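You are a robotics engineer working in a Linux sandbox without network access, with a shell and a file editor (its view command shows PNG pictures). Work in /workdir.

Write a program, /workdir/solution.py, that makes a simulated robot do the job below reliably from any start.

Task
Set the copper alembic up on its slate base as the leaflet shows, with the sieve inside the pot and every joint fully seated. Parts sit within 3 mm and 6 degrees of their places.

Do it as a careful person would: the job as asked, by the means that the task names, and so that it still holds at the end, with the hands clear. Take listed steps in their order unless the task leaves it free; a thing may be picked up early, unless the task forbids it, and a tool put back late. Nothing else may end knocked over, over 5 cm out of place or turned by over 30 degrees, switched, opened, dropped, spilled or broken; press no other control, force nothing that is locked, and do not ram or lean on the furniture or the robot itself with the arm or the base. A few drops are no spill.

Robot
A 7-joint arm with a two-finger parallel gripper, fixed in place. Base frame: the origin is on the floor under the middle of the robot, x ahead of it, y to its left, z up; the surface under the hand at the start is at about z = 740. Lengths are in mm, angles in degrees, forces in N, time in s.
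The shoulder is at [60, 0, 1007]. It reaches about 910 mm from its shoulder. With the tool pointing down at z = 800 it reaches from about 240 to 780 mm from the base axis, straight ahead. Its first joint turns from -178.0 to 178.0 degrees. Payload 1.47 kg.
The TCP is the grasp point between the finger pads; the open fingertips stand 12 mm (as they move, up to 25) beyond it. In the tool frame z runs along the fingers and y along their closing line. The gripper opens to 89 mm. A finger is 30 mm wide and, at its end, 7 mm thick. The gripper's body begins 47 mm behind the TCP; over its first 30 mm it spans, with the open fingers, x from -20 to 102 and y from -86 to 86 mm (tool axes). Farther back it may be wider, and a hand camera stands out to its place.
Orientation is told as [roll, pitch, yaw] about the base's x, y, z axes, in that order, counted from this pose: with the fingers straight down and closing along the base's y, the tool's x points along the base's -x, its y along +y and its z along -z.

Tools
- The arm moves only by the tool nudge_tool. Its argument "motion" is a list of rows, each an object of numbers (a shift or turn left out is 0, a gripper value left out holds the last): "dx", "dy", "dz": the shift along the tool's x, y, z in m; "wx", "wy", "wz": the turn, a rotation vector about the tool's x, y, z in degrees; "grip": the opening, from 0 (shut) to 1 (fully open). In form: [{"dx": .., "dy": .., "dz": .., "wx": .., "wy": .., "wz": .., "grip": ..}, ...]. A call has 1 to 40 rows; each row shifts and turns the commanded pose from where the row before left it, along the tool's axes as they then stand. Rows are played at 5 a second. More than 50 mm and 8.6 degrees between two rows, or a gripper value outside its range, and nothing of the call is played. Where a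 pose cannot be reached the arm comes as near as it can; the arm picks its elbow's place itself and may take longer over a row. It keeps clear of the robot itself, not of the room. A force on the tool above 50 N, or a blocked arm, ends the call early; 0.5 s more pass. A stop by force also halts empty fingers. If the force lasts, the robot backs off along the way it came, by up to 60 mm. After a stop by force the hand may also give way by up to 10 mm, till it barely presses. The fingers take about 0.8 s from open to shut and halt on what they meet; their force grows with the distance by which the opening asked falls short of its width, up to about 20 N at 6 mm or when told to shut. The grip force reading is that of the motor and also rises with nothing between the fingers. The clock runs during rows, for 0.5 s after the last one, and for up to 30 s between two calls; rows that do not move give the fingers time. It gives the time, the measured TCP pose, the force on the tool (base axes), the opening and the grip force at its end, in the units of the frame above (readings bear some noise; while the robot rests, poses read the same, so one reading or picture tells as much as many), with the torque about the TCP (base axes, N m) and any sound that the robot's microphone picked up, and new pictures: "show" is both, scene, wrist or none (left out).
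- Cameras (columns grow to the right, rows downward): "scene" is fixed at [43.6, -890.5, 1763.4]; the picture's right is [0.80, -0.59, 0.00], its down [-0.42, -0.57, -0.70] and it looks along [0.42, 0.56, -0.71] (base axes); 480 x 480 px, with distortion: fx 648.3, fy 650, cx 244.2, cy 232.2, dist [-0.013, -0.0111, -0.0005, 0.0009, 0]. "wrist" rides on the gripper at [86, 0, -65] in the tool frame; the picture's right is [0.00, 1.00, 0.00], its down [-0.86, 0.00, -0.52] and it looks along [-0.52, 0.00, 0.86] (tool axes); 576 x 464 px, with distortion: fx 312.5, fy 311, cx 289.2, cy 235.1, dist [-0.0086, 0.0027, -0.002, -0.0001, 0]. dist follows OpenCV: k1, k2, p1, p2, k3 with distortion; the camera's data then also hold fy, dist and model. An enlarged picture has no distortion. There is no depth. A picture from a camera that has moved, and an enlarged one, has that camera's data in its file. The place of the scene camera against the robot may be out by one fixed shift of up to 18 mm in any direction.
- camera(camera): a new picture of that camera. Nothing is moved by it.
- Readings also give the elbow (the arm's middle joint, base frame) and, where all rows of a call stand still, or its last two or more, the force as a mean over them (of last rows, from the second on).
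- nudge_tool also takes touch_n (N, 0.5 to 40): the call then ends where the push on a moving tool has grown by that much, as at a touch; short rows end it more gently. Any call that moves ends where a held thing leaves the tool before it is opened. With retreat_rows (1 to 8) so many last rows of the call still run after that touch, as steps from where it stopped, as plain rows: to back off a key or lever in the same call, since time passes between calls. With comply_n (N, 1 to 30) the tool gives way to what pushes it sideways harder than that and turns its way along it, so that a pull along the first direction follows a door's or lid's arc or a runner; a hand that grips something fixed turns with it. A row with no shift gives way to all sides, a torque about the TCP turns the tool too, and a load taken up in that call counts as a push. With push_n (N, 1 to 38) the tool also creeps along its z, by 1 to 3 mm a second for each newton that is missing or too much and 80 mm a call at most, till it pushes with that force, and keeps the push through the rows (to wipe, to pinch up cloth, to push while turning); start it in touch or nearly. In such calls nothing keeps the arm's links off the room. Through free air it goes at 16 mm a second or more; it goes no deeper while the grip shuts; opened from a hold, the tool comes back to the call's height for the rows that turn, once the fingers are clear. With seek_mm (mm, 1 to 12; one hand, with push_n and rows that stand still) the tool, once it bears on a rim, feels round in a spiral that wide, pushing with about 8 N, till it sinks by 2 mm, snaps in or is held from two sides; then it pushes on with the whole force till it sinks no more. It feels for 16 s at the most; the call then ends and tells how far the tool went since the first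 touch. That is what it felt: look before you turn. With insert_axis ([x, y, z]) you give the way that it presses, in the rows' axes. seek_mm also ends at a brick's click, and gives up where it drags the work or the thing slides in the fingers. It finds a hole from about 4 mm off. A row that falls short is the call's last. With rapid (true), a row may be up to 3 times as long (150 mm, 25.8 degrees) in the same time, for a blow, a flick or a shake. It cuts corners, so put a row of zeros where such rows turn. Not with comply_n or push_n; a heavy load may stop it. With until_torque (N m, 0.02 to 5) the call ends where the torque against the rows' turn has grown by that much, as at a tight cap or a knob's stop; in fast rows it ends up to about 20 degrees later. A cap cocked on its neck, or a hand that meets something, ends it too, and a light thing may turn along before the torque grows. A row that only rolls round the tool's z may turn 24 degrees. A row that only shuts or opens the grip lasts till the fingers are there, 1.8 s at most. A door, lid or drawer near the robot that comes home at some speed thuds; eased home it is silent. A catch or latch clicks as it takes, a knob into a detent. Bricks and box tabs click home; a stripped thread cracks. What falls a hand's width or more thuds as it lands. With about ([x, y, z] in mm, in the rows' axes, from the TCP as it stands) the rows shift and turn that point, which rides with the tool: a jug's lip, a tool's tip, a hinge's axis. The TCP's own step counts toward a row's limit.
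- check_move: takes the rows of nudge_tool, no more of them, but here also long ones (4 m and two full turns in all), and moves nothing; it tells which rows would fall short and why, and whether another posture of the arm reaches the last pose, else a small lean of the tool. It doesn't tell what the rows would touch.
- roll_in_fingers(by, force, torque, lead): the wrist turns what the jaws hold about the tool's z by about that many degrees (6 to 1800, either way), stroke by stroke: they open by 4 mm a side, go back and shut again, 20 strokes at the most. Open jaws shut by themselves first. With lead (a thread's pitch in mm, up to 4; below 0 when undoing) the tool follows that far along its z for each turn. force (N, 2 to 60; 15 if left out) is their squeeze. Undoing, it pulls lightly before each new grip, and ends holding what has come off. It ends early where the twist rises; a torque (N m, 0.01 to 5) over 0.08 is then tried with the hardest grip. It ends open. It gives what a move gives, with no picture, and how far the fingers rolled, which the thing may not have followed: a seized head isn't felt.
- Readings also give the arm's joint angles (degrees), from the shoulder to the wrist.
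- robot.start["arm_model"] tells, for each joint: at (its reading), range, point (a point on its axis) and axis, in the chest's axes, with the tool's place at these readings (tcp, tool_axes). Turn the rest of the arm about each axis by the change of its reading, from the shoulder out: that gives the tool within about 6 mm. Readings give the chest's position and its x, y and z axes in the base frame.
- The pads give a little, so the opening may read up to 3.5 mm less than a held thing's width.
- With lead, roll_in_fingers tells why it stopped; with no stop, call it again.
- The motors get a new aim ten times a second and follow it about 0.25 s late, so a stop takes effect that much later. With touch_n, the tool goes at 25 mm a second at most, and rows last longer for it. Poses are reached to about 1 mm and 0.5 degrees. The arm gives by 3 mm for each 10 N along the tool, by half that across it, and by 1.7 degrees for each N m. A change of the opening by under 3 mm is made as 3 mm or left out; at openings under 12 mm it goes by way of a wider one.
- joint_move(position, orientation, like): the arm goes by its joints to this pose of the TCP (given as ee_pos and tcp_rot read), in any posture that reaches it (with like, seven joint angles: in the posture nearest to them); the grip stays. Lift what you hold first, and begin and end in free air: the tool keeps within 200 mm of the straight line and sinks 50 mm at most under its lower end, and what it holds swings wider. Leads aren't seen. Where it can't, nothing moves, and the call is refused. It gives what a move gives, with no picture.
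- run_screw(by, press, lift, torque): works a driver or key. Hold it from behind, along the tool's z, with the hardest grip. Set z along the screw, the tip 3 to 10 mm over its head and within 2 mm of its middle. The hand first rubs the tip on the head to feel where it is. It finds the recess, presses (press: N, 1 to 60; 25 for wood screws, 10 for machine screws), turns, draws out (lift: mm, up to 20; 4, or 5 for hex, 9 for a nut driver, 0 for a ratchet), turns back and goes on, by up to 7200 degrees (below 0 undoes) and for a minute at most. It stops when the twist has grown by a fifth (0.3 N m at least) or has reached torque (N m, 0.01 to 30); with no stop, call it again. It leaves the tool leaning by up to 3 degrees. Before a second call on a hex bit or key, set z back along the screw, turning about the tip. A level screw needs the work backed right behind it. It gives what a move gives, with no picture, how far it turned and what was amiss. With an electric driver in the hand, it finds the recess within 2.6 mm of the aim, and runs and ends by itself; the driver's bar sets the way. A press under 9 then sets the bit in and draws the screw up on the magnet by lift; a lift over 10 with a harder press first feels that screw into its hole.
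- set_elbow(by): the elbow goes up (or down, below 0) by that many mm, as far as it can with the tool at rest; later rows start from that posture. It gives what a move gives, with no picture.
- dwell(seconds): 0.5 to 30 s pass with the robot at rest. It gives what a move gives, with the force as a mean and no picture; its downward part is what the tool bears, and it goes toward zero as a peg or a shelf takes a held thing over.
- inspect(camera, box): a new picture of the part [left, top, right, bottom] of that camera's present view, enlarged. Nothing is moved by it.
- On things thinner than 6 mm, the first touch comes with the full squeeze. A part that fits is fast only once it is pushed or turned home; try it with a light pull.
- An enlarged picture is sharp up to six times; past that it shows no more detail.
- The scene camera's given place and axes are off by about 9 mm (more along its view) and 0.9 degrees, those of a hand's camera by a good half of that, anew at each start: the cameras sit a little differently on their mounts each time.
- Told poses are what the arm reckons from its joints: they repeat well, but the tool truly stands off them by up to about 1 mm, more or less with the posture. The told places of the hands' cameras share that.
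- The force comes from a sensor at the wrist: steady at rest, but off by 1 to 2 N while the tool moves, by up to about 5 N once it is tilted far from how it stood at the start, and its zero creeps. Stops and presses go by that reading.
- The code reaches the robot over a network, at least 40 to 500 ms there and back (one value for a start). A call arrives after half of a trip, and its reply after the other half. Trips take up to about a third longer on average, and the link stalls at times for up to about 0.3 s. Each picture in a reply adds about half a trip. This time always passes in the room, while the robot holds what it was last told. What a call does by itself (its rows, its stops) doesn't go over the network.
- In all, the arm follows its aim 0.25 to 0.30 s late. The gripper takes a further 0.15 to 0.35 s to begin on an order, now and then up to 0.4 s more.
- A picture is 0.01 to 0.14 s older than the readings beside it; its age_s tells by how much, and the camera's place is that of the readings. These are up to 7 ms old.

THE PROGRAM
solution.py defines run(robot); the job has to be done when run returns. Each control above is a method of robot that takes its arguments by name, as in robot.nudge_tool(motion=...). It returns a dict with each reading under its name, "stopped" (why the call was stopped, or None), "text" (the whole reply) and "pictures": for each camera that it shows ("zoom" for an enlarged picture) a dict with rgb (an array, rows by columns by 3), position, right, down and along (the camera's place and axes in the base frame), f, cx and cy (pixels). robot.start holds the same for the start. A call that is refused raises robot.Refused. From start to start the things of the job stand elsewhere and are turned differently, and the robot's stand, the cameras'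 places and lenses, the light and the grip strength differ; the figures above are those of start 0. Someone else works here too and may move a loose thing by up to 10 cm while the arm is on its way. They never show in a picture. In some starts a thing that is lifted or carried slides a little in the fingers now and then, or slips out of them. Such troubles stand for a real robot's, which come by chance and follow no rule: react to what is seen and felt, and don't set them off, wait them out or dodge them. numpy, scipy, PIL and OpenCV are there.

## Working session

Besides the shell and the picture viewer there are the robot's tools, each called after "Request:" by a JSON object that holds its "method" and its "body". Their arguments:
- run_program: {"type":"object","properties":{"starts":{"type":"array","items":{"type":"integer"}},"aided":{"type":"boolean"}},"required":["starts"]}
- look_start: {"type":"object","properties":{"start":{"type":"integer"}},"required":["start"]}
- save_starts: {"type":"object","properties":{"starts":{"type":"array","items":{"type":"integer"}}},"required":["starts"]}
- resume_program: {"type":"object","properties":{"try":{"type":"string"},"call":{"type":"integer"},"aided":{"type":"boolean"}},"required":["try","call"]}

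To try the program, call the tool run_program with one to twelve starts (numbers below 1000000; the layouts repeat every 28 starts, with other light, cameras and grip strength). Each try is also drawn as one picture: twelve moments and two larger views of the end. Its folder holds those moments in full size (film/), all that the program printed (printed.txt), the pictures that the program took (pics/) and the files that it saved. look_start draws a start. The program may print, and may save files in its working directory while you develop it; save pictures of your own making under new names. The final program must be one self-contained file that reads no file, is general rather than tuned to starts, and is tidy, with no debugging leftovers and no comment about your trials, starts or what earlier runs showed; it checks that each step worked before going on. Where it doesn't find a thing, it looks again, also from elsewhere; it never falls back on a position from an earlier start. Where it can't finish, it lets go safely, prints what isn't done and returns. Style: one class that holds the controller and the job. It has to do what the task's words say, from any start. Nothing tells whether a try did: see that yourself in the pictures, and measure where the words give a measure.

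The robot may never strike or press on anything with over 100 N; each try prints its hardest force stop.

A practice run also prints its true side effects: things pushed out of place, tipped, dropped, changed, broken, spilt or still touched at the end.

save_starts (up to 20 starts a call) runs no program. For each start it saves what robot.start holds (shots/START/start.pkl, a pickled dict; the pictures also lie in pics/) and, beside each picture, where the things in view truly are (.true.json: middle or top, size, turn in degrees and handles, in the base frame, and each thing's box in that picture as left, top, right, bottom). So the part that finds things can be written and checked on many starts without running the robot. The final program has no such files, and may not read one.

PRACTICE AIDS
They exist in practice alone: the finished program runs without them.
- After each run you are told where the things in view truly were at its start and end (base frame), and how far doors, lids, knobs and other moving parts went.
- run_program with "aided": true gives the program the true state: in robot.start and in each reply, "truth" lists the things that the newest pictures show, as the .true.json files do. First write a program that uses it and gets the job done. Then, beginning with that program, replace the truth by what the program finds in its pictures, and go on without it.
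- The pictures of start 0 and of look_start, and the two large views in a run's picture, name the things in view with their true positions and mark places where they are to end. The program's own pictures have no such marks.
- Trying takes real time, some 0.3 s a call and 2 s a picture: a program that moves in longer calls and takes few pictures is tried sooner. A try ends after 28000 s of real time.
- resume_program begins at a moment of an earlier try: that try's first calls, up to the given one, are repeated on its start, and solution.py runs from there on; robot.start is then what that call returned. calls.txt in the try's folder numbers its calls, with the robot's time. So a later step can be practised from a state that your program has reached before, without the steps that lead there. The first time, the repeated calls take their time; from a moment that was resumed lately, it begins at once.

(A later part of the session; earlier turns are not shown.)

View /workdir/tmp/m.png

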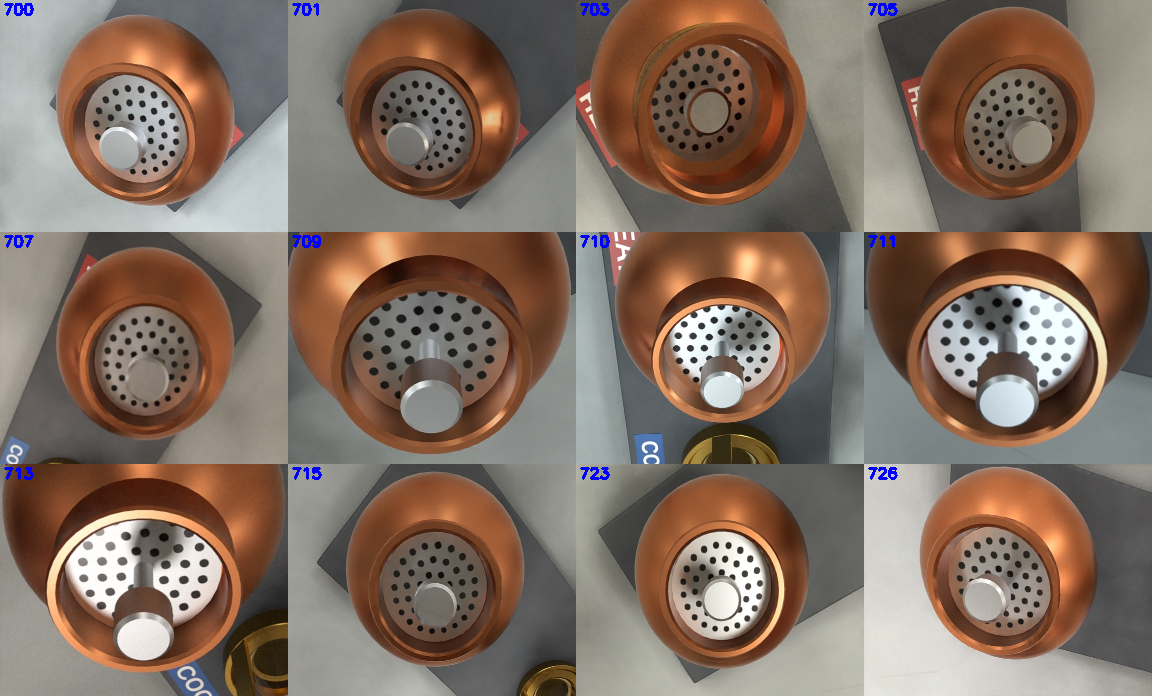

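```bash
cd /workdir && md5sum solution.py tmp/core_v14.py && python3 -m py_compile solution.py && echo compiled && grep -c '^class ' solution.py && grep -nE 'open\(|truth|pickle|imwrite|imread' solution.py; ls runs | tail -5; ls runs/037* | head -40
```

```text
98e908852c9c0f55a8e7aaa193230e10  solution.py
98e908852c9c0f55a8e7aaa193230e10  tmp/core_v14.py
compiled
1
037_start711
037_start713
037_start715
037_start723
037_start726
runs/037_start700:
calls.txt
film
film.png
pics
printed.txt
solution.py

runs/037_start701:
calls.txt
film
film.png
pics
printed.txt
solution.py

runs/037_start703:
calls.txt
film
film.png
pics
printed.txt
solution.py

runs/037_start705:
calls.txt
film
film.png
pics
printed.txt
solution.py

runs/037_start707:
calls.txt
film
film.png
pics
printed.txt
solution.py
```

```bash
cd /workdir && for f in $(find runs/037* -name printed.txt | sort); do d=$(dirname $f); echo "== $d  calls: $(wc -l < $d/calls.txt)"; tail -5 $f; done
```

```text
== runs/037_start700  calls: 597
The alembic is set up.
== runs/037_start701  calls: 555
The alembic is set up.
== runs/037_start703  calls: 576
The alembic is set up.
== runs/037_start705  calls: 729
The alembic is set up.
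== runs/037_start707  calls: 784
The alembic is set up.
== runs/037_start709  calls: 539
The alembic is set up.
== runs/037_start710  calls: 680
The alembic is set up.
== runs/037_start711  calls: 561
The alembic is set up.
== runs/037_start713  calls: 541
The alembic is set up.
== runs/037_start715  calls: 653
The alembic is set up.
== runs/037_start723  calls: 553
The alembic is set up.
== runs/037_start726  calls: 532
The alembic is set up.
```

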